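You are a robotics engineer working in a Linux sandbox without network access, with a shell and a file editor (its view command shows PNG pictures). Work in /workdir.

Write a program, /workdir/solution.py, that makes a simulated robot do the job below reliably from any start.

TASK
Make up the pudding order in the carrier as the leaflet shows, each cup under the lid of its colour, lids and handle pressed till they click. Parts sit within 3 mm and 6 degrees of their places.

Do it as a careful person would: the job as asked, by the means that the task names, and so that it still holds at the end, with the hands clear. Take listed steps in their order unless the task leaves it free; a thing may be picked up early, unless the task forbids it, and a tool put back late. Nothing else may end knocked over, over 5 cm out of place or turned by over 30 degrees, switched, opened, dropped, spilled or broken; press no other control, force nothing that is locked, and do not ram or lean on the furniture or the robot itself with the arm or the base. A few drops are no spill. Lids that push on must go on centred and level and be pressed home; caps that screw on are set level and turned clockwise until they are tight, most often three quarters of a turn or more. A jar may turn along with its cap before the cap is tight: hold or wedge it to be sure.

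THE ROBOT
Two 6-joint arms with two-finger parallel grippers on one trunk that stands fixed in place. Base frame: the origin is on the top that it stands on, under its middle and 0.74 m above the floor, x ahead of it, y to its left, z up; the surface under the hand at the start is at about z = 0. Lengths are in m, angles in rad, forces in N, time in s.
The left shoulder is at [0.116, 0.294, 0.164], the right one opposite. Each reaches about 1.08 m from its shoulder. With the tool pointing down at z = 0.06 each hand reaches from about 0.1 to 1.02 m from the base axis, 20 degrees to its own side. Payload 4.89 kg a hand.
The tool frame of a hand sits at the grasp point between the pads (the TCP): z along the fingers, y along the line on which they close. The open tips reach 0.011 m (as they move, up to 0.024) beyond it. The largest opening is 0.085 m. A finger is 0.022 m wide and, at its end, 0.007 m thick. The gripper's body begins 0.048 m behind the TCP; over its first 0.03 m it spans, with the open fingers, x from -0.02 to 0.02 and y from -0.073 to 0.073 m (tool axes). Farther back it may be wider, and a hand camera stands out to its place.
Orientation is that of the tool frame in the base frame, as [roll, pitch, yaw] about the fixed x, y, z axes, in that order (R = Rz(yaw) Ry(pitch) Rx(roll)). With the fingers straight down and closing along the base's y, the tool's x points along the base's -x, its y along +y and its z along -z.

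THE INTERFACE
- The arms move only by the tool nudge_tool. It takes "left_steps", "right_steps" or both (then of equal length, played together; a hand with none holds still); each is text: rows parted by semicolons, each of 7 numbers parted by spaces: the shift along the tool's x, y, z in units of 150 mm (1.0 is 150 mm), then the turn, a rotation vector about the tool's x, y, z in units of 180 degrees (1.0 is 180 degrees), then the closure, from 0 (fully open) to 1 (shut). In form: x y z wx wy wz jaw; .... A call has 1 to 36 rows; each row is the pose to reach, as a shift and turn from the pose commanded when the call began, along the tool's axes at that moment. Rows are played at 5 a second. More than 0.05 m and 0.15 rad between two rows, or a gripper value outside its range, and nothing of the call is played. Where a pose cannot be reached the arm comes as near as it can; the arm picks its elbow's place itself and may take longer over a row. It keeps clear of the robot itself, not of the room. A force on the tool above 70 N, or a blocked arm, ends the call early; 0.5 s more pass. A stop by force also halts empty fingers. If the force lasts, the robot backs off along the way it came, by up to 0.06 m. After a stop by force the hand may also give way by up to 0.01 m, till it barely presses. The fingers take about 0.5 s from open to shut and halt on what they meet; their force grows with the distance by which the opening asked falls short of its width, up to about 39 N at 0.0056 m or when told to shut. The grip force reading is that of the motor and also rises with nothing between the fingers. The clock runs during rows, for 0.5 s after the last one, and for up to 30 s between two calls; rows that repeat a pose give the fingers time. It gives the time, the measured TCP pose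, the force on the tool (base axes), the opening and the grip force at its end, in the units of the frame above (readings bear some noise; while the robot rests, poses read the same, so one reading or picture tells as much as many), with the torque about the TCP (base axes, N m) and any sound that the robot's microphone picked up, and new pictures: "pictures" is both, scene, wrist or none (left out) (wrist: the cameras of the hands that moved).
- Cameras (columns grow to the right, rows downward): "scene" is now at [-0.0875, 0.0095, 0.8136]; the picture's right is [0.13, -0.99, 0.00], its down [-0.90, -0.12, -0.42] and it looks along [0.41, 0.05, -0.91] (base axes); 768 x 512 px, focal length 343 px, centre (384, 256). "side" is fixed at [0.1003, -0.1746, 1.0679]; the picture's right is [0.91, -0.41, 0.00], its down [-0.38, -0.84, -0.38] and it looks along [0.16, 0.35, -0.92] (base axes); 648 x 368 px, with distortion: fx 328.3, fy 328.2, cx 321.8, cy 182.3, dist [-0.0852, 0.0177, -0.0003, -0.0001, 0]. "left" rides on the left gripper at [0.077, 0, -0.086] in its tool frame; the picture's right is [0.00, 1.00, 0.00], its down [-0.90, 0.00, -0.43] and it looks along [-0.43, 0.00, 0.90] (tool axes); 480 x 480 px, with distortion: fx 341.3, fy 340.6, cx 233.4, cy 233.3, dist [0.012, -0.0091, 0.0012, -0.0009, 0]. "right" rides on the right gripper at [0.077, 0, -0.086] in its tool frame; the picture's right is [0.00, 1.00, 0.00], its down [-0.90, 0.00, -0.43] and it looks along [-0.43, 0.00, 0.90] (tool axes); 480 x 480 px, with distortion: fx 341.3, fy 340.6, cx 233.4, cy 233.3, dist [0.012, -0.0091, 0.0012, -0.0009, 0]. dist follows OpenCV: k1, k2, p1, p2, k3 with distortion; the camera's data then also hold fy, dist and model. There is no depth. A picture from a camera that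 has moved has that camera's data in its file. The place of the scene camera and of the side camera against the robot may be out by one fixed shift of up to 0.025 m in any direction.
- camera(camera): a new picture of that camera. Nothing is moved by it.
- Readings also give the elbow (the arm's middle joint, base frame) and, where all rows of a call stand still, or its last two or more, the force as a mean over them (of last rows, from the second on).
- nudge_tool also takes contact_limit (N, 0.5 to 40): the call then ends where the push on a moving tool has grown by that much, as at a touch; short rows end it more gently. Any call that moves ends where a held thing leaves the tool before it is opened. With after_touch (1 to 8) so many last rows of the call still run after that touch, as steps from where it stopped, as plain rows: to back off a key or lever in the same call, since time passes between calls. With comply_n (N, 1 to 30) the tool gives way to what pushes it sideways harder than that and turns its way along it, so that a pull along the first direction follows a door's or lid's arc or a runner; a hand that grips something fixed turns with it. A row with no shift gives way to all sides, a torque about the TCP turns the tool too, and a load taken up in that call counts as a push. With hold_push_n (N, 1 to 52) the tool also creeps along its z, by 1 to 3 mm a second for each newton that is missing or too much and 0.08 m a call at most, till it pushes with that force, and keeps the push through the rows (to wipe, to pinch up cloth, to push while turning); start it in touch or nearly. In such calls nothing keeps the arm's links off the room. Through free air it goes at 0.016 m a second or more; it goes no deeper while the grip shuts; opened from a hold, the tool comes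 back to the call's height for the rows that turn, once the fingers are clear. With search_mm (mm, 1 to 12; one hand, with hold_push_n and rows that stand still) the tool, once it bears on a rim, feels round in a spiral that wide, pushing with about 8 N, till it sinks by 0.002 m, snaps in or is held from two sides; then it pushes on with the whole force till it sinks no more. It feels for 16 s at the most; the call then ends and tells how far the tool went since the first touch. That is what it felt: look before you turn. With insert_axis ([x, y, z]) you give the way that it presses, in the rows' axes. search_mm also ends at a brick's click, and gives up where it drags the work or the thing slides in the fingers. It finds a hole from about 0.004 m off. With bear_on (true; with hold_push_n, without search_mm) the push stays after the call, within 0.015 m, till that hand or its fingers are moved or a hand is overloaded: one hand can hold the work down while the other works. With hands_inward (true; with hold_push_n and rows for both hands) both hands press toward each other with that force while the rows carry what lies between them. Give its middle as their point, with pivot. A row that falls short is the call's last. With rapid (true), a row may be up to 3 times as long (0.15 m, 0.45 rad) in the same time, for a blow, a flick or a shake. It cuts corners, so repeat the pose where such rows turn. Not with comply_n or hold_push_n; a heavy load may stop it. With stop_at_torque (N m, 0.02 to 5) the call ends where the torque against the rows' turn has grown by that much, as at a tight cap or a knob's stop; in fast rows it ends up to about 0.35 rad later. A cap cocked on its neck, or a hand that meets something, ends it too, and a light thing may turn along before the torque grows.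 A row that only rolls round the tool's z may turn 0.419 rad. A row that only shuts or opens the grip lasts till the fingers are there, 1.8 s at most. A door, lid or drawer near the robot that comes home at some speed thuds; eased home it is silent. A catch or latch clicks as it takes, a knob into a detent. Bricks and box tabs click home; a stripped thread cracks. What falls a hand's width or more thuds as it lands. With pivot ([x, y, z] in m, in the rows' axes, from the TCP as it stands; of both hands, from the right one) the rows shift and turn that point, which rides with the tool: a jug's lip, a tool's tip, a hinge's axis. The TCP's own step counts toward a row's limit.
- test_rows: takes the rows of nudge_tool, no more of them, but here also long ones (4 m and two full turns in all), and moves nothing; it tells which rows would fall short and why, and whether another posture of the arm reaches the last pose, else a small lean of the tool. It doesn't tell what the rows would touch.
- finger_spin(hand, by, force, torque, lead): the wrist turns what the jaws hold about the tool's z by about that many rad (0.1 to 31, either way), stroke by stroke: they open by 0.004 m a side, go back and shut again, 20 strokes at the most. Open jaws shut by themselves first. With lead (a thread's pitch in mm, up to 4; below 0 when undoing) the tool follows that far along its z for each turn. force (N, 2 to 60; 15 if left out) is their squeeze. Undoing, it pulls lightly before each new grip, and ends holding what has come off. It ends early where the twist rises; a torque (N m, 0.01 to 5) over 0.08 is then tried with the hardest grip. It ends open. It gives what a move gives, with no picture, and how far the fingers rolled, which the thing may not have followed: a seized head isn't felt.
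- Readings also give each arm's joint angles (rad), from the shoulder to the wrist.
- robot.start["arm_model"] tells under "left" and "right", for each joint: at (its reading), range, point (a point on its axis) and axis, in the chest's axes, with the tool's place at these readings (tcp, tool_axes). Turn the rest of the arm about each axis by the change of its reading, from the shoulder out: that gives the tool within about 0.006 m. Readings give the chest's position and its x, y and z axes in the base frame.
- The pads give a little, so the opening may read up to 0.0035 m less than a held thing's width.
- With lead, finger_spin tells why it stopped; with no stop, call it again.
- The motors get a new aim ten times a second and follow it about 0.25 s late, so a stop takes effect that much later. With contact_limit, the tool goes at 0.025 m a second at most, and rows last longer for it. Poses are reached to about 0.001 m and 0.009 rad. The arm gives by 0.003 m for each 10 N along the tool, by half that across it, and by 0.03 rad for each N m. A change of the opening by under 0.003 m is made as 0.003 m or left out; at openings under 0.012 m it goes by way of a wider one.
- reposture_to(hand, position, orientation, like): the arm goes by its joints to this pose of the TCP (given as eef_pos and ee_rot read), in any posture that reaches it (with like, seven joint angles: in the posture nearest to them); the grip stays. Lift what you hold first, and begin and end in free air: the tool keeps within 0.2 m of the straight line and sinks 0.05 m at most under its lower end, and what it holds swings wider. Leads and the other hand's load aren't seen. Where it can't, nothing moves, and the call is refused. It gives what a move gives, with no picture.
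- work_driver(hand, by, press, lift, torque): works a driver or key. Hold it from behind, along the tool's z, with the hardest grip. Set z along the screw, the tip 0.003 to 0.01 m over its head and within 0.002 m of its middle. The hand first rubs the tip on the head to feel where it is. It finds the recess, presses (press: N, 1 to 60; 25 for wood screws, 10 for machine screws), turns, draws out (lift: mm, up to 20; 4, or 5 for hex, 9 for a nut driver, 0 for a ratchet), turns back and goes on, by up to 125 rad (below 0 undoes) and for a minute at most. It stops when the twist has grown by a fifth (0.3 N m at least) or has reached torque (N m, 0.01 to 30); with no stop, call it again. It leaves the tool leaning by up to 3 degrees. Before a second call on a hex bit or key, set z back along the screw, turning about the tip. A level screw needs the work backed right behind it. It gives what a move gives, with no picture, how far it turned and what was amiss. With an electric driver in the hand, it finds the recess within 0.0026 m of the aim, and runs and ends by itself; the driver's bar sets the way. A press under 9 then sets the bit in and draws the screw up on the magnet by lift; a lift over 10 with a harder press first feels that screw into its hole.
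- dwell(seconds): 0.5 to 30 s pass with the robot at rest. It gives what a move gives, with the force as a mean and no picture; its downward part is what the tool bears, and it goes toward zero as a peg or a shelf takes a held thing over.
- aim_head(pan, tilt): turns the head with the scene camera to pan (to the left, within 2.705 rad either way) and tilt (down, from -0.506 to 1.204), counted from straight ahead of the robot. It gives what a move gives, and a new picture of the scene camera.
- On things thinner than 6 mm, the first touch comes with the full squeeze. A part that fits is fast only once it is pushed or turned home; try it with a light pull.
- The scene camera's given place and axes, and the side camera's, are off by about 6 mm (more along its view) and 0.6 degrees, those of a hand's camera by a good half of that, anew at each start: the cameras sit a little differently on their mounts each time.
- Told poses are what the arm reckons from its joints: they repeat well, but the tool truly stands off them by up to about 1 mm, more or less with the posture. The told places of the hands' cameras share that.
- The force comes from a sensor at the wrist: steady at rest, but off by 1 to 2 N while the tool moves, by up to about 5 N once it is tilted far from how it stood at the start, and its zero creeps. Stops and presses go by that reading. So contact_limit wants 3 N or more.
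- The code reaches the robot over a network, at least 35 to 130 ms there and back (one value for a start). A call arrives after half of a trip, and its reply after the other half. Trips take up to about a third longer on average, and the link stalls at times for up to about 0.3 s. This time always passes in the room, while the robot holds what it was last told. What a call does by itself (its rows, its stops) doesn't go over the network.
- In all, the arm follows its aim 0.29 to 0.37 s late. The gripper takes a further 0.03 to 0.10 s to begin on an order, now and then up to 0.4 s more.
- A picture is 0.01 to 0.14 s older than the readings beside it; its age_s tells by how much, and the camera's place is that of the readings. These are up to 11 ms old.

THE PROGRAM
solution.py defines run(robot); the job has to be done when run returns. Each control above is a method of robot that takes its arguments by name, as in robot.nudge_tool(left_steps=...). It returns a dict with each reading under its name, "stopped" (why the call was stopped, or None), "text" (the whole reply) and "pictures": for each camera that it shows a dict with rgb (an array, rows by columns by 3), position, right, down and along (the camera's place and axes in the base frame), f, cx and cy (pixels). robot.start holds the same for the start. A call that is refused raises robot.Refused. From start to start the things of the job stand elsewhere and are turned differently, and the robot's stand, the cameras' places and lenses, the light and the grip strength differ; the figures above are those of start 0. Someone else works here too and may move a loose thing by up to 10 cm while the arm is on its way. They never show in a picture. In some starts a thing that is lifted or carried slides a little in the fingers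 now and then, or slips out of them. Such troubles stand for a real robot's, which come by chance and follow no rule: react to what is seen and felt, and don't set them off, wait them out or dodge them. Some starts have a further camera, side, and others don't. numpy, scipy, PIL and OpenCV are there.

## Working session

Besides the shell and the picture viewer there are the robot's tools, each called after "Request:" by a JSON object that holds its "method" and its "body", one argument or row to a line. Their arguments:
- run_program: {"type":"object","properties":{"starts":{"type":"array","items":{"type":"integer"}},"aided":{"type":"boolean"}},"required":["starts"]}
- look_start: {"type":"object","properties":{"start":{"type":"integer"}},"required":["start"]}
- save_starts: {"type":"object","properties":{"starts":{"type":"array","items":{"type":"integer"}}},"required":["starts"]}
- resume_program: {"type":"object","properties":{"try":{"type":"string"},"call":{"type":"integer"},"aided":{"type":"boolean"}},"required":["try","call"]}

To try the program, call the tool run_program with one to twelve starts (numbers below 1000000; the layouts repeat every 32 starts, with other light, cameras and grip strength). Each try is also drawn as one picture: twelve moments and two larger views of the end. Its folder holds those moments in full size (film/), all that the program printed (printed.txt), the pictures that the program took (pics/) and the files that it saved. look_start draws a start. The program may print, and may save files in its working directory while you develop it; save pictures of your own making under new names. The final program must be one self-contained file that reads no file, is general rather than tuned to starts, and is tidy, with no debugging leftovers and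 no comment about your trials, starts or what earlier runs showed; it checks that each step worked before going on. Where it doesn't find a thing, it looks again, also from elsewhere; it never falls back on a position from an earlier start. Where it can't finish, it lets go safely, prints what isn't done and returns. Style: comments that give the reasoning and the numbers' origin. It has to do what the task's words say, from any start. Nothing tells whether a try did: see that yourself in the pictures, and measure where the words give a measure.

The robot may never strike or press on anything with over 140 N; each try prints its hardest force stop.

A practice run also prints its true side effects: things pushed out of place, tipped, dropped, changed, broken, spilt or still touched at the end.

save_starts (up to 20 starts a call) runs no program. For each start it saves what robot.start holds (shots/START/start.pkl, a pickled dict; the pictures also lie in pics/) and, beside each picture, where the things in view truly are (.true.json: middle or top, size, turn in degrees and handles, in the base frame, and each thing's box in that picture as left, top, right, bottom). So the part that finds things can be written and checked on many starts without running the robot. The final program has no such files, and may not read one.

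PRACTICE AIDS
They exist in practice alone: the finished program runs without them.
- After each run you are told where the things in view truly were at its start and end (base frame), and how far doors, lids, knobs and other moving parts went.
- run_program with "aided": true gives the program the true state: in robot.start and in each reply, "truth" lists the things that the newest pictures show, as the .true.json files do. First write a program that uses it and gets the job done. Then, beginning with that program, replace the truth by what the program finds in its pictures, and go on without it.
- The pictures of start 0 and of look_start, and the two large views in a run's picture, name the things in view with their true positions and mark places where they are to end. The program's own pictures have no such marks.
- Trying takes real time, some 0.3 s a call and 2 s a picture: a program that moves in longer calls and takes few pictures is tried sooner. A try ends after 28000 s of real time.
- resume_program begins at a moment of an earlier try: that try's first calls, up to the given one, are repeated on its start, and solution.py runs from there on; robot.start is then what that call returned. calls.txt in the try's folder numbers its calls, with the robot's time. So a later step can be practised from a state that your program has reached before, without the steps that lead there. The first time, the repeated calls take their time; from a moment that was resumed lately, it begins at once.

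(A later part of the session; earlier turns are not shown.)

```bash
cd /workdir && wc -l solution.py && awk 'length>120' solution.py | head && python3 -m pyflakes solution.py; ls; cat final.sh; cat meas.py
```

```text
1932 solution.py
aided.sh
an4.py
bel.py
cal
cs.py
cs2.py
dbg.py
dev.sh
devfoot.py
devs.sh
devsol.py
e1.py
e2.py
e3.py
e4.py
e5.py
ex.py
ex2.py
explib.py
fake.py
fake2.py
fall.sh
fd.py
final.sh
fuzz.py
fuzz.sh
fz.py
g.py
gap.py
gaps.py
held.pkl
jl.py
kin0.py
lay.py
layouts.json
lg.py
lib.sh
m.py
meas.py
mkcal.py
mkheld.py
mklay.py
mo.py
mont.py
mont2.py
notes.txt
off.py
old
p.sh
parts
ped.py
ph.py
pics
ren.py
root.py
rp.py
runs
sab.py
sh.py
shots
sl.py
solution.py
sp.py
sp2.py
start0
stub.py
stub_eyes.py
t1.py
t10.py
t11.py
t11.sh
t12.py
t13.py
t14.py
t15.py
t16.py
t16.sh
t16s.py
t16v.py
t17.py
t18.py
t2.py
t3.py
t4.py
t5.py
t6.py
t7.py
t8.py
t9.py
t9.sh
t9s.py
tr.py
v
cd /workdir; sh lib.sh; cat parts/0_doc.py parts/a_geo.py parts/b_things.py parts/c_see.py parts/c_track.py parts/d_motion.py parts/e_task.py | python3 -c "
import sys,re
s=sys.stdin.read()
s=s.replace('    def log(self, *a): pass\n\n','')
s=re.sub(r' *self\.(log\(.*\)|fits = fits)\n','',s)
open('solution.py','w').write(s)"; python3 -c 'import solution'; grep -n 'self\.log\|self\.fits' solution.py; wc -l solution.py
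import sys,numpy as np
# start; carrier x y turn; four cups x y (lids were reported at the same x y); spoons x y turn; handle x y turn   (mm, degrees)
for line in sys.stdin:
    v=list(map(float,line.split()))
    if not v: continue
    c=np.array(v[1:3]);a=np.radians(v[3]);R=np.array([[np.cos(a),-np.sin(a)],[np.sin(a),np.cos(a)]])
    want=np.array([(-46,46),(46,46),(-46,-46),(46,-46),(0,-77),(0,0)])@R.T+c
    got=np.array(v[4:12]+v[12:14]+v[15:17]).reshape(-1,2)
    e=np.linalg.norm(got-want,axis=1);t=[abs((x-v[3]+90)%180-90) for x in (v[14],v[17])]
    print(int(v[0]),'mm',e.round(1),'deg',t,'OK' if e.max()<3 and max(t)<6 else 'CHECK')
python3.13: No module named pyflakes
```

```bash
cd /workdir && sed -n 1,520p solution.py
```

```text
"""Makes up the pudding order: four cups, their lids, the spoon pack and the handle go into the carrier.

The cameras of the hands find every thing by its colour and measure it by laying its outline on
the edges in the pictures. Each part is looked at again just before it is gripped and just
before it goes in, is lowered by feel, and counts as done only when it has clicked or is seen
in its place. After any setback the hands clear away, the table is surveyed anew and the step is
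tried again. Lengths are in m, angles in rad, forces in N.
"""
import contextlib
import itertools
from collections import namedtuple

import cv2
import numpy as np
from scipy import ndimage
from scipy.spatial.transform import Rotation

PI = np.pi
HANDS = ("left", "right")


# ----------------------------------------------------------------------------
# Poses: 4 x 4 matrices, singly or in stacks
# ----------------------------------------------------------------------------

def shift(x=0.0, y=0.0, z=0.0):
    x, y, z = np.broadcast_arrays(x, y, z)
    pose = np.tile(np.eye(4), x.shape + (1, 1))
    pose[..., :3, 3] = np.stack([x, y, z], -1)
    return pose


def turn(axis, angle):
    i, j = {"x": (1, 2), "y": (2, 0), "z": (0, 1)}[axis]
    pose = np.tile(np.eye(4), np.shape(angle) + (1, 1))
    pose[..., i, i] = pose[..., j, j] = np.cos(angle)
    pose[..., j, i] = np.sin(angle)
    pose[..., i, j] = -np.sin(angle)
    return pose


def from_vector(vector):
    """The pose of a shift (first three numbers) and a rotation vector (last three)."""
    pose = shift(*vector[:3])
    pose[:3, :3] = Rotation.from_rotvec(vector[3:]).as_matrix()
    return pose


def to_vector(pose):
    return np.concatenate([pose[..., :3, 3], Rotation.from_matrix(pose[..., :3, :3]).as_rotvec()], -1)


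def inverse(pose):
    return np.linalg.inv(pose)


def apply(pose, points):
    return points @ np.swapaxes(pose[..., :3, :3], -1, -2) + pose[..., None, :3, 3]


def norm(vectors):
    return np.sqrt(np.sum(np.square(vectors), -1))


def unit(vectors):
    return vectors / np.maximum(norm(vectors), 1e-12)[..., None]


def wrap(angle, period=2 * PI):
    return (angle + period / 2) % period - period / 2


def heading(pose):
    return np.arctan2(pose[..., 1, 0], pose[..., 0, 0])


def slant(pose):
    """The angle between a thing's own z axis and the vertical."""
    return np.arccos(np.clip(pose[..., 2, 2], -1, 1))


def downward(yaw=0.0, lean=0.0):
    """Fingers down. At yaw 0 the camera is on the robot's side; a positive lean raises it."""
    return turn("z", yaw) @ turn("y", PI + np.asarray(lean))


def grid(*axes):
    """Every combination of the values, one to a row."""
    return np.stack(np.meshgrid(*axes, indexing="ij"), -1).reshape(-1, len(axes))


def segment_distance(points, start, end):
    along = end - start
    share = np.sum((points - start) * along, -1) / np.maximum(np.sum(along * along, -1), 1e-12)
    return norm(points - start - np.clip(share, 0, 1)[..., None] * along)


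# A step back, none or a step on along each axis, and the 26 directions of those.
CUBE = grid(*[(-1.0, 0.0, 1.0)] * 3)
SPHERE = unit(CUBE[CUBE.any(1)])


# ----------------------------------------------------------------------------
# The robot's shape and kinematics
# ----------------------------------------------------------------------------

# Link lengths as robot.start["arm_model"] gives them: upper arm, forearm, the wrist's offset
# to the side, the link between the wrist's axes, and from there to the grasp point.
UPPER_ARM, FOREARM, WRIST_SIDE, WRIST_LINK, TOOL_LENGTH = 0.425, 0.392, 0.134, 0.1, 0.242
FULL_OPENING = 0.085
MIRROR = np.diag([1.0, -1.0, 1.0, 1.0])

# A hand's camera in the tool frame, and the middle of the part of its view that no finger hides.
CAMERA_PLACE, CLEAR_SIGHT = np.array([0.077, 0.0, -0.086]), np.array([-0.26, 0.0, 0.966])

# The post of the head as capsules (start, end, radius): foot, plate and pole.
HEAD_POST = [(np.array(start), np.array(end), radius) for start, end, radius in (
    ((0.0, 0.0, 0.0), (0.0, 0.0, 0.08), 0.047),
    ((0.045, 0.0, 0.125), (-0.09, 0.0, 0.125), 0.03),
    ((-0.01, 0.0, 0.13), (-0.12, 0.0, 0.8), 0.025))]


def tip_reach(opening):
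    """How far the tips stand beyond the grasp point: they swing on a 57 mm link."""
    return np.sqrt(0.057 ** 2 - (opening / 2 - 0.0055) ** 2) - 0.0325


def hand_balls(opening):
    """The gripper as balls (x, y, z, radius) in the tool frame, measured from side views."""
    inner, tip = opening / 2, tip_reach(opening)
    knuckle = np.array([0.0, 0.06, -0.072 - 0.3 * opening])
    joint = np.array([0.0, inner + 0.017, tip - 0.051])
    finger = [(x, inner + out, tip, 0.0) for x in (-0.011, 0.011) for out in (0.0, 0.007)]
    finger += [(x, inner + 0.0035, tip - 0.004, 0.004) for x in (-0.007, 0.0, 0.007)]
    finger += [(x, inner + 0.0065, tip - back, 0.0065)
               for x in (-0.005, 0.005) for back in (0.012, 0.022, 0.032)]
    finger += [(*(joint + share * (knuckle - joint)), 0.013) for share in (0, 0.33, 0.67, 1)]
    finger += [(0.0, inner / 2 + 0.013, tip / 2 - 0.06, 0.018), (0.0, 0.022, -0.075, 0.024)]
    finger = np.array(finger)
    body = [(0, 0, -0.115, 0.041), (0, 0, -0.145, 0.041),
            (0.083, 0, -0.099, 0.021), (0.055, 0, -0.112, 0.013),      # camera and its stalk
            (-0.042, 0, -0.097, 0.023), (-0.042, 0, -0.112, 0.023)]    # box at the back
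    return np.vstack([finger, finger * [1, -1, 1, 1], body])


# Which of those balls make convex pieces: each finger's end and its links; body, camera and box.
FINGER_PIECES = [slice(0, 14), slice(13, 19), slice(19, 33), slice(32, 38)]
BODY_PIECES = [slice(38, 40), slice(40, 42), slice(42, 44)]


class Kinematics:
    """One arm in its usual posture: elbow up, wrist outward. The left mirrors the right."""

    def __init__(self, start, hand):
        model = start["arm_model"][hand]
        self.shoulder = np.array(start["chest position"]) + model["point"][0]
        self.limits = np.delete(np.array(model["range"]), 2, 0)
        self.side = 1.0 if hand == "right" else -1.0

    def solve(self, tool):
        """Joint angles for tool poses, and each pose's distance (rad) from the joints' ends."""
        local = shift(*-self.shoulder) @ tool
        if self.side < 0:
            local = MIRROR @ local @ MIRROR
        wrist = local[..., :3, 3] - TOOL_LENGTH * local[..., :3, 2]
        out = np.sqrt(np.maximum(wrist[..., 0] ** 2 + wrist[..., 1] ** 2 - WRIST_SIDE ** 2, 1e-9))
        swing = wrap(np.arctan2(wrist[..., 1], wrist[..., 0]) - np.arctan2(WRIST_SIDE, out))
        rest = turn("z", -swing) @ local @ turn("y", PI)
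        pitch = np.arctan2(rest[..., 0, 2], rest[..., 2, 2])
        sideways = np.arcsin(np.clip(-rest[..., 1, 2], -1, 1))
        roll = -np.arctan2(rest[..., 1, 0], rest[..., 1, 1])
        ahead = out - WRIST_LINK * np.cos(pitch)
        up = wrist[..., 2] + WRIST_LINK * np.sin(pitch)
        elbow = np.arccos(np.clip((ahead ** 2 + up ** 2 - UPPER_ARM ** 2 - FOREARM ** 2)
                                  / (2 * UPPER_ARM * FOREARM), -1, 1))
        lift = np.arctan2(ahead, up) - np.arctan2(FOREARM * np.sin(elbow),
                                                  UPPER_ARM + FOREARM * np.cos(elbow))
        joints = np.stack([swing, lift, elbow, lift + elbow - pitch, PI / 2 - sideways, roll], -1)
        slack = np.minimum(joints - self.limits[:, 0], self.limits[:, 1] - joints).min(-1)
        # The singular postures count as ends too: wrist stretched, wrist over the base, arm straight.
        slack = np.minimum.reduce([slack, 1.25 - np.abs(sideways), 4 * (out - 0.05), elbow - 0.2])
        return joints, slack

    def links(self, joints):
        """Capsules (start, end, radius) from the pedestal out to the flange."""
        swing, lift, elbow, bend, twist, _ = np.moveaxis(joints, -1, 0)
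        zero = np.zeros_like(swing)
        forward = np.stack([np.cos(swing), self.side * np.sin(swing), zero], -1)
        inward = np.stack([-np.sin(swing), self.side * np.cos(swing), zero], -1)
        up = np.stack([zero, zero, zero + 1], -1)

        def direction(angle):
            return np.sin(angle)[..., None] * forward + np.cos(angle)[..., None] * up

        pitch = lift + elbow - bend
        base = self.shoulder + 0 * up
        at_elbow = base + UPPER_ARM * direction(lift)
        at_wrist = at_elbow + FOREARM * direction(lift + elbow)
        first = at_wrist + WRIST_SIDE * inward
        second = first + WRIST_LINK * direction(pitch + PI / 2)
        along = np.cos(twist)[..., None] * inward - np.sin(twist)[..., None] * direction(pitch)
        return [(base - 0.164 * up, base - 0.1 * up, 0.075),
                (base - 0.1 * up, base + 0.02 * up, 0.06),
                (base + 0.04 * inward, base + 0.158 * inward, 0.06),
                (base + 0.138 * inward, at_elbow + 0.138 * inward, 0.05),
                (at_elbow + 0.027 * inward, at_elbow + 0.147 * inward, 0.058),
                (at_elbow + 0.007 * inward, at_wrist + 0.007 * inward, 0.04),
                (at_wrist - 0.013 * inward, first, 0.042),
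                (first - 0.1 * (second - first), second, 0.042),
                (second - 0.02 * along, second + 0.08 * along, 0.042)]


# ----------------------------------------------------------------------------
# The things of the job. Each one's frame has its origin under its middle when it stands upright.
# Sizes are measured in rectified close-ups and between the jaws.
# ----------------------------------------------------------------------------

# The carrier has its x along the labelled front, and -y toward it.
CARRIER_HALF, CARRIER_TOP, CARRIER_FLOOR = 0.092, 0.03, 0.004
WELL_PITCH = 0.046           # from its middle to each cup's well, along x and along y
SLOT_Y = -0.077              # from its middle to the slot for the spoons
LID_SEAT = 0.06              # a lid that has clicked reaches 4 mm down over the cup's rim
LEAFLET_LEAN = 0.52          # its sheet leans back by 30 degrees from its front edge

# The leaflet's steps 2 to 5 in their order, with the wells that its view from above gives them.
WELLS = {"yellow": (-1, 1), "green": (1, 1), "pink": (-1, -1), "brown": (1, -1)}

# Solids as rounded prisms: half width in x and in y, corner radius, bottom, top.
SOLIDS = {
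    "carrier": [(CARRIER_HALF, CARRIER_HALF, 0.009, 0.0, CARRIER_TOP)],
    "cup": [(0.031, 0.031, 0.031, 0.045, 0.06), (0.028, 0.028, 0.028, 0.022, 0.045),
            (0.025, 0.025, 0.025, 0.0, 0.022)],
    "lid": [(0.034, 0.034, 0.034, 0.0, 0.006), (0.027, 0.027, 0.027, 0.006, 0.016)],
    "spoons": [(0.0095, 0.0095, 0.001, 0.0, 0.055), (0.0088, 0.007, 0.001, 0.055, 0.088)],
    "handle": [(0.012, 0.012, 0.012, 0.0, 0.032), (0.007, 0.007, 0.007, 0.032, 0.104),
               (0.04, 0.008, 0.002, 0.104, 0.12)],
    "holder": [(0.03, 0.03, 0.03, 0.0, 0.003), (0.017, 0.017, 0.017, 0.0, 0.02)],
    "leaflet": [(0.21, 0.0965, 0.001, 0.0, 0.265)],
}

# The ways in which a thing can rest on the table, the right way up first. Lying, the cup and
# the handle are propped by their wider end.
RESTS = {kind: [np.eye(4)] for kind in SOLIDS}
RESTS["cup"] += [shift(0, 0, 0.0228) @ turn("x", 1.44), shift(0, 0, 0.06) @ turn("x", PI)]
RESTS["lid"] += [shift(0, 0, 0.016) @ turn("x", PI)]
RESTS["spoons"] += [shift(0, 0, 0.0095) @ turn("x", PI / 2) @ turn("z", spin) for spin in (0, PI / 2)]
RESTS["handle"] += [shift(0, 0, 0.013) @ turn("x", 1.61)]


def ring(radius, height, count):
    angle = np.arange(count) * 2 * PI / count
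    return np.stack([radius * np.cos(angle), radius * np.sin(angle), np.full(count, height)], -1)


def with_radius(points, radius):
    return np.hstack([points, np.full((len(points), 1), radius)])


# What a carried thing takes up, as balls.
CARRIED = {
    "cup": with_radius(np.vstack([ring(0.014, 0.01, 8), ring(0.021, 0.05, 8)]), 0.012),
    "lid": with_radius(ring(0.027, 0.007, 12), 0.008),
    "spoons": with_radius(np.linspace((0, 0, 0.01), (0, 0, 0.08), 5), 0.013),
    "handle": with_radius(np.vstack([np.linspace((0, 0, 0.01), (0, 0, 0.1), 6),
                                     np.linspace((-0.032, 0, 0.112), (0.032, 0, 0.112), 4)]), 0.012),
}


class Thing:
    def __init__(self, kind, colour=None, seat=None):
        self.kind, self.colour = kind, colour
        self.name = f"{colour} {kind}" if colour else kind.replace("spoons", "spoon pack")
        self.seat = seat         # where it belongs, in the carrier's frame
        self.pose = None         # in the base frame; None while its place is not known
        self.grip = None         # in the tool frame while it is held
        self.seated = False
        self.last_place = None   # where to begin looking once it is lost
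        self.middle = np.array([0, 0, max(solid[4] for solid in SOLIDS[kind]) / 2])
        # The turns about its own axis that leave it the same.
        count = {"cup": 24, "lid": 24, "holder": 24, "spoons": 2, "handle": 2}.get(kind, 1)
        self.spins = turn("z", np.arange(count) * 2 * PI / count)
        self.round = count > 2

    @property
    def place(self):
        """Where its middle is."""
        return apply(self.pose, self.middle[None])[0]

    def apart(self, pose):
        """How far its foot or its top, whichever is farther, would be from here at another pose."""
        ends = np.array([(0, 0, 0), 2 * self.middle])
        return norm(apply(pose, ends) - apply(self.pose, ends)).max()

    def lose(self):
        if self.pose is not None:
            self.last_place = self.place
        self.pose, self.grip, self.seated = None, None, False

    def distance(self, points):
        """Signed distance of points from the thing's surface."""
        x, y, z = np.moveaxis(apply(inverse(self.pose), points), -1, 0)
        nearest = np.inf
        for half_x, half_y, corner, bottom, top in SOLIDS[self.kind]:
            dx, dy = np.abs(x) - half_x + corner, np.abs(y) - half_y + corner
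            side = (np.hypot(np.maximum(dx, 0), np.maximum(dy, 0))
                    + np.minimum(np.maximum(dx, dy), 0) - corner)
            end = np.maximum(bottom - z, z - top)
            nearest = np.minimum(nearest, np.hypot(np.maximum(side, 0), np.maximum(end, 0))
                                 + np.minimum(np.maximum(side, end), 0))
        if self.kind == "leaflet":
            front = SOLIDS["leaflet"][0][1]
            nearest = np.maximum(nearest, z * np.sin(LEAFLET_LEAN) - (y + front) * np.cos(LEAFLET_LEAN))
        return nearest


class World:
    """What the robot believes about the table."""

    def __init__(self):
        self.carrier, self.leaflet, self.holder = Thing("carrier"), Thing("leaflet"), Thing("holder")
        wells = {colour: np.multiply(well, WELL_PITCH) for colour, well in WELLS.items()}
        self.cups = {colour: Thing("cup", colour, shift(*at, CARRIER_FLOOR)) for colour, at in wells.items()}
        self.lids = {colour: Thing("lid", colour, shift(*at, LID_SEAT)) for colour, at in wells.items()}
        self.spoons = Thing("spoons", seat=shift(0, SLOT_Y, CARRIER_FLOOR))
        self.handle = Thing("handle", seat=shift(0, 0, CARRIER_FLOOR))
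        self.parts = [*self.cups.values(), *self.lids.values(), self.spoons, self.handle]
        self.things = [self.leaflet, self.carrier, *self.parts, self.holder]

    def seat_of(self, part):
        return self.carrier.pose @ part.seat

    def offset(self, part):
        """How a part stands against its place: the shift of its middle and a rotation vector."""
        middle = shift(*part.middle)
        errors = to_vector(inverse(self.seat_of(part) @ middle) @ part.pose @ part.spins @ middle)
        error = errors[norm(errors[:, 3:]).argmin()]
        error[5] *= not part.round
        return error

    def follow_carrier(self):
        """What sits in the carrier goes where the carrier goes."""
        for part in self.parts:
            if part.seated:
                part.pose = None if self.carrier.pose is None else self.seat_of(part)

    def known(self):
        return [thing for thing in self.things if thing.pose is not None]


# ----------------------------------------------------------------------------
# Seeing, with the cameras of the hands. Colours propose where a thing is; then the outline
# of its model is laid on the edges in the pictures.
# ----------------------------------------------------------------------------

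def loft(profile, core=(0.0, 0.0), at=(0.0, 0.0)):
    """Points on a convex solid: a rectangle of half widths core, rounded by each (radius, height), in mm."""
    circle = ring(1, 0, 48) @ turn("z", PI / 48)[:3, :3]
    return np.vstack([np.sign(circle) * (*core, 0) + radius * circle + (*at, height)
                      for radius, height in profile]) / 1000


def sheet(half_width, front, height):
    return np.array([(x, z * np.tan(LEAFLET_LEAN) - front, z) for x in (-half_width, half_width) for z in (0, height)])


# A thing shows as convex pieces, each of one material; "own" is a cup's or a lid's colour.
# A mark lies on the face of the thing, so its outline shows even within the other pieces.
Piece = namedtuple("Piece", "points material mark", defaults=[False])
PIECES = {
    "carrier": [Piece(loft([(8.8, 0.5), (8.8, 30)], (83.2, 83.2)), "grey"),
                Piece(loft([(13.8, 30)]), "hole", True),
                Piece(loft([(0.1, 30)], (11.1, 11.1), (0, -77)), "hole", True),
                *(Piece(loft([(27.6, 30)], at=np.multiply(well, 46)), "hole", True) for well in WELLS.values())],
    "cup": [Piece(loft([(20.5, 0), (23, 4.4), (29.7, 58)]), "own"),
            Piece(loft([(30.9, 58.2), (30.9, 59.7)]), "pale", True)],
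    "lid": [Piece(loft([(33.4, 0), (33.4, 3.7), (32, 5.5)]), "own"),
            Piece(loft([(26.5, 6), (25.8, 15), (24.8, 16.2)]), "own")],
    "spoons": [Piece(loft([(0.5, 1), (0.5, 55)], (8.6, 8.6)), "pale"),
               Piece(np.vstack([loft([(0.1, 63.5), (0.1, 82.4)], (8.2, 6.3)), loft([(0.1, 88)], (3.9, 6.3))]), "tan")],
    "handle": [Piece(loft([(11.6, 0.5), (11.6, 26), (7, 33)]), "pale"), Piece(loft([(7, 33), (7, 104)]), "pale"),
               Piece(loft([(0, 104), (3.5, 105.5), (5, 109), (5, 115), (3.5, 118.5), (0, 120)], (35, 3)), "pale")],
    "holder": [Piece(loft([(30, 0), (30, 4)]), "grey"), Piece(loft([(17, 4), (17, 20)]), "grey")],
    "leaflet": [Piece(sheet(0.21, 0.0965, 0.265), "pale")],
}

# Colours are told as red against green and yellow against blue, relative to the table, which
# cancels each camera's cast. Glare moves a colour straight toward WHITE, so its hue about
# WHITE (degrees) stays; the windows lie between the hues measured on puddings, cups and lids.
WHITE = (0.14, 0.16)
HUES = {"pink": (-25, 31), "brown": (31, 52), "yellow": (52, 90), "green": (90, 178)}


def ramp(value, none, full):
    return np.clip((value - none) / (full - none), 0, 1)


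def sample(image, pixels, outside=0.0):
    flat = pixels.reshape(len(pixels), -1, 2).astype(np.float32)
    values = cv2.remap(image, flat, None, cv2.INTER_LINEAR, borderValue=outside)
    return values.reshape(pixels.shape[:-1] + image.shape[2:])


def hull_of(pixels):
    return cv2.convexHull(pixels.astype(np.float32), returnPoints=False)[:, 0]


def outward(corners):
    """The outward normals of the sides of a hull."""
    sides = np.roll(corners, -1, 0) - corners
    return unit(sides[:, ::-1] * (1, -1))


def presumed(thing):
    """The likeness granted to a thing whatever its colour. A pale part in a hand is shaded by it
    and may have the pale wall behind it, so there a plain edge counts half."""
    return 0.55 if thing.grip is not None and not thing.colour else 0


class Camera:
    """What is learnt about a hand's camera: how it sits on its mount and how it sees the table."""

    def __init__(self):
        self.mount = np.eye(4)
        self.table = np.empty((0, 3))


class View:
    def __init__(self, camera, arm, picture):
        self.camera = camera
        self.told = shift(*picture["position"])
        self.told[:3, :3] = np.transpose([picture[axis] for axis in ("right", "down", "along")])
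        self.focal = np.array([picture["f"], picture.get("fy", picture["f"])])
        self.centre = np.array([picture["cx"], picture["cy"]])
        lens = np.array([[self.focal[0], 0, self.centre[0]], [0, self.focal[1], self.centre[1]], [0, 0, 1]])
        rgb = cv2.undistort(np.float32(picture["rgb"]), lens, np.array(picture.get("dist", [0.0] * 5)))
        self.range = self.robot_range(arm, rgb.shape[:2])
        red, green, blue = np.moveaxis(cv2.GaussianBlur(rgb, (0, 0), 0.7) / self.table_colour(rgb), -1, 0)
        self.colours = np.dstack([(red + green + blue) / 3, red - green, (red + green) / 2 - blue]).astype(np.float32)
        self.materials = self.classify()

    @property
    def pose(self):
        return self.told @ self.camera.mount

    def local(self, points):
        pose = self.pose
        return (points - pose[:3, 3]) @ pose[:3, :3]

    def project(self, points):
        local = self.local(points)
        return local[..., :2] / np.maximum(local[..., 2:], 0.005) * self.focal + self.centre

    def paint(self, image, points, value):
        points = points[self.local(points)[:, 2] > 0.01]
        if len(points) > 2:
            pixels = self.project(points)
            cv2.fillConvexPoly(image, np.int32(np.round(pixels[hull_of(pixels)])), float(value))

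    def robot_range(self, arm, shape):
        """For each pixel, how far the camera sees before the robot is in the way."""
        solids, capsules = [], list(HEAD_POST)
        for each in arm.rig.arms:
            balls = hand_balls(each.width)
            balls[:, :3] = apply(each.pose, balls[:, :3])
            solids += [balls[piece] for piece in (FINGER_PIECES if each is arm else FINGER_PIECES + BODY_PIECES)]
            capsules += each.kinematics.links(each.joints)[:6 if each is arm else None]
        for start, end, radius in capsules:
            line = with_radius(np.linspace(start, end, 6), radius)
            solids += [line[i:i + 2] for i in range(5)]
        clouds = [(solid[:, None, :3] + (solid[:, None, 3:] + 0.0015) * SPHERE).reshape(-1, 3) for solid in solids]
        image = np.full(shape, 9, np.float32)
        ranges = [norm(self.local(cloud)).min() for cloud in clouds]
        for index in np.argsort(ranges)[::-1]:
            self.paint(image, clouds[index], ranges[index])
        image[:4], image[-4:], image[:, :4], image[:, -4:] = 0, 0, 0, 0
        return image

    def shows(self, points):
        return sample(self.range, self.project(points)) > norm(self.local(points))

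    def table_colour(self, rgb):
        """Most of what lies before the robot is bare table, and nothing on it is bluer."""
        spots = grid(np.arange(0.12, 0.46, 0.02), np.arange(-0.46, 0.47, 0.02), [0.0])
        spots = spots[self.shows(spots)]
        if len(spots) and len(self.camera.table) < 1500:
            self.camera.table = np.vstack([self.camera.table, sample(rgb, self.project(spots)) + 1])
        table = self.camera.table if len(self.camera.table) else rgb.reshape(-1, 3) + 1
        blueness = table[:, 2] / table[:, 0]
        table = table[blueness >= np.median(blueness)]
        return np.median(table / table[:, 1:2], 0) * np.median(table[:, 1])

    def classify(self):
        """How much each pixel looks like each material, from 0 to 1."""
        light, redness, yellowness = np.moveaxis(cv2.GaussianBlur(self.colours, (0, 0), 0.7), -1, 0)
        redness, yellowness = redness / (light + 0.1), yellowness / (light + 0.1)
        strength = np.hypot(redness - WHITE[0], yellowness - WHITE[1])
        hue = np.degrees(np.arctan2(yellowness - WHITE[1], redness - WHITE[0]))
        coloured = ramp(strength, 0.1, 0.2)
        found = {name: coloured * ramp(hue, low - 3, low + 3) * ramp(hue, high + 3, high - 3)
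                 for name, (low, high) in HUES.items()}
        # Warmth is 0 on the table, 0.18 on the grey carrier and 0.25 on white plastic and paper.
        warmth = (redness + yellowness) / np.sqrt(2)
        pale = ramp(warmth + 0.1 * light, 0.24, 0.3)
        found["pale"] = pale * (1 - ramp(strength, 0.15, 0.25))
        found["grey"] = np.maximum(ramp(warmth, 0.05, 0.12), ramp(light, 0.3, 0.2)) * (1 - pale) * (1 - coloured)
        found["tan"] = ramp(strength, 0.08, 0.16) * ramp(strength, 0.65, 0.5) * ramp(hue, 45, 53) * ramp(hue, 90, 78)
        found["hole"] = -np.log(np.maximum(light, 0.05)) * 4
        return {name: np.float32(image) for name, image in found.items()}

    def likeness(self, thing, materials, pixels):
        return sum(sample(self.materials[thing.colour if name == "own" else name], pixels) for name in materials)

    def cover(self, things):
        """For each pixel, the top of the highest of these things there. Seen from above, higher hides lower."""
        image = np.full(self.range.shape, -1, np.float32)
        clouds = [apply(thing.pose, piece.points) for thing in things for piece in PIECES[thing.kind]]
        for cloud in sorted(clouds, key=lambda cloud: cloud[:, 2].max()):
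            self.paint(image, cloud, cloud[:, 2].max())
        return cv2.dilate(image, np.ones((5, 5)))
```

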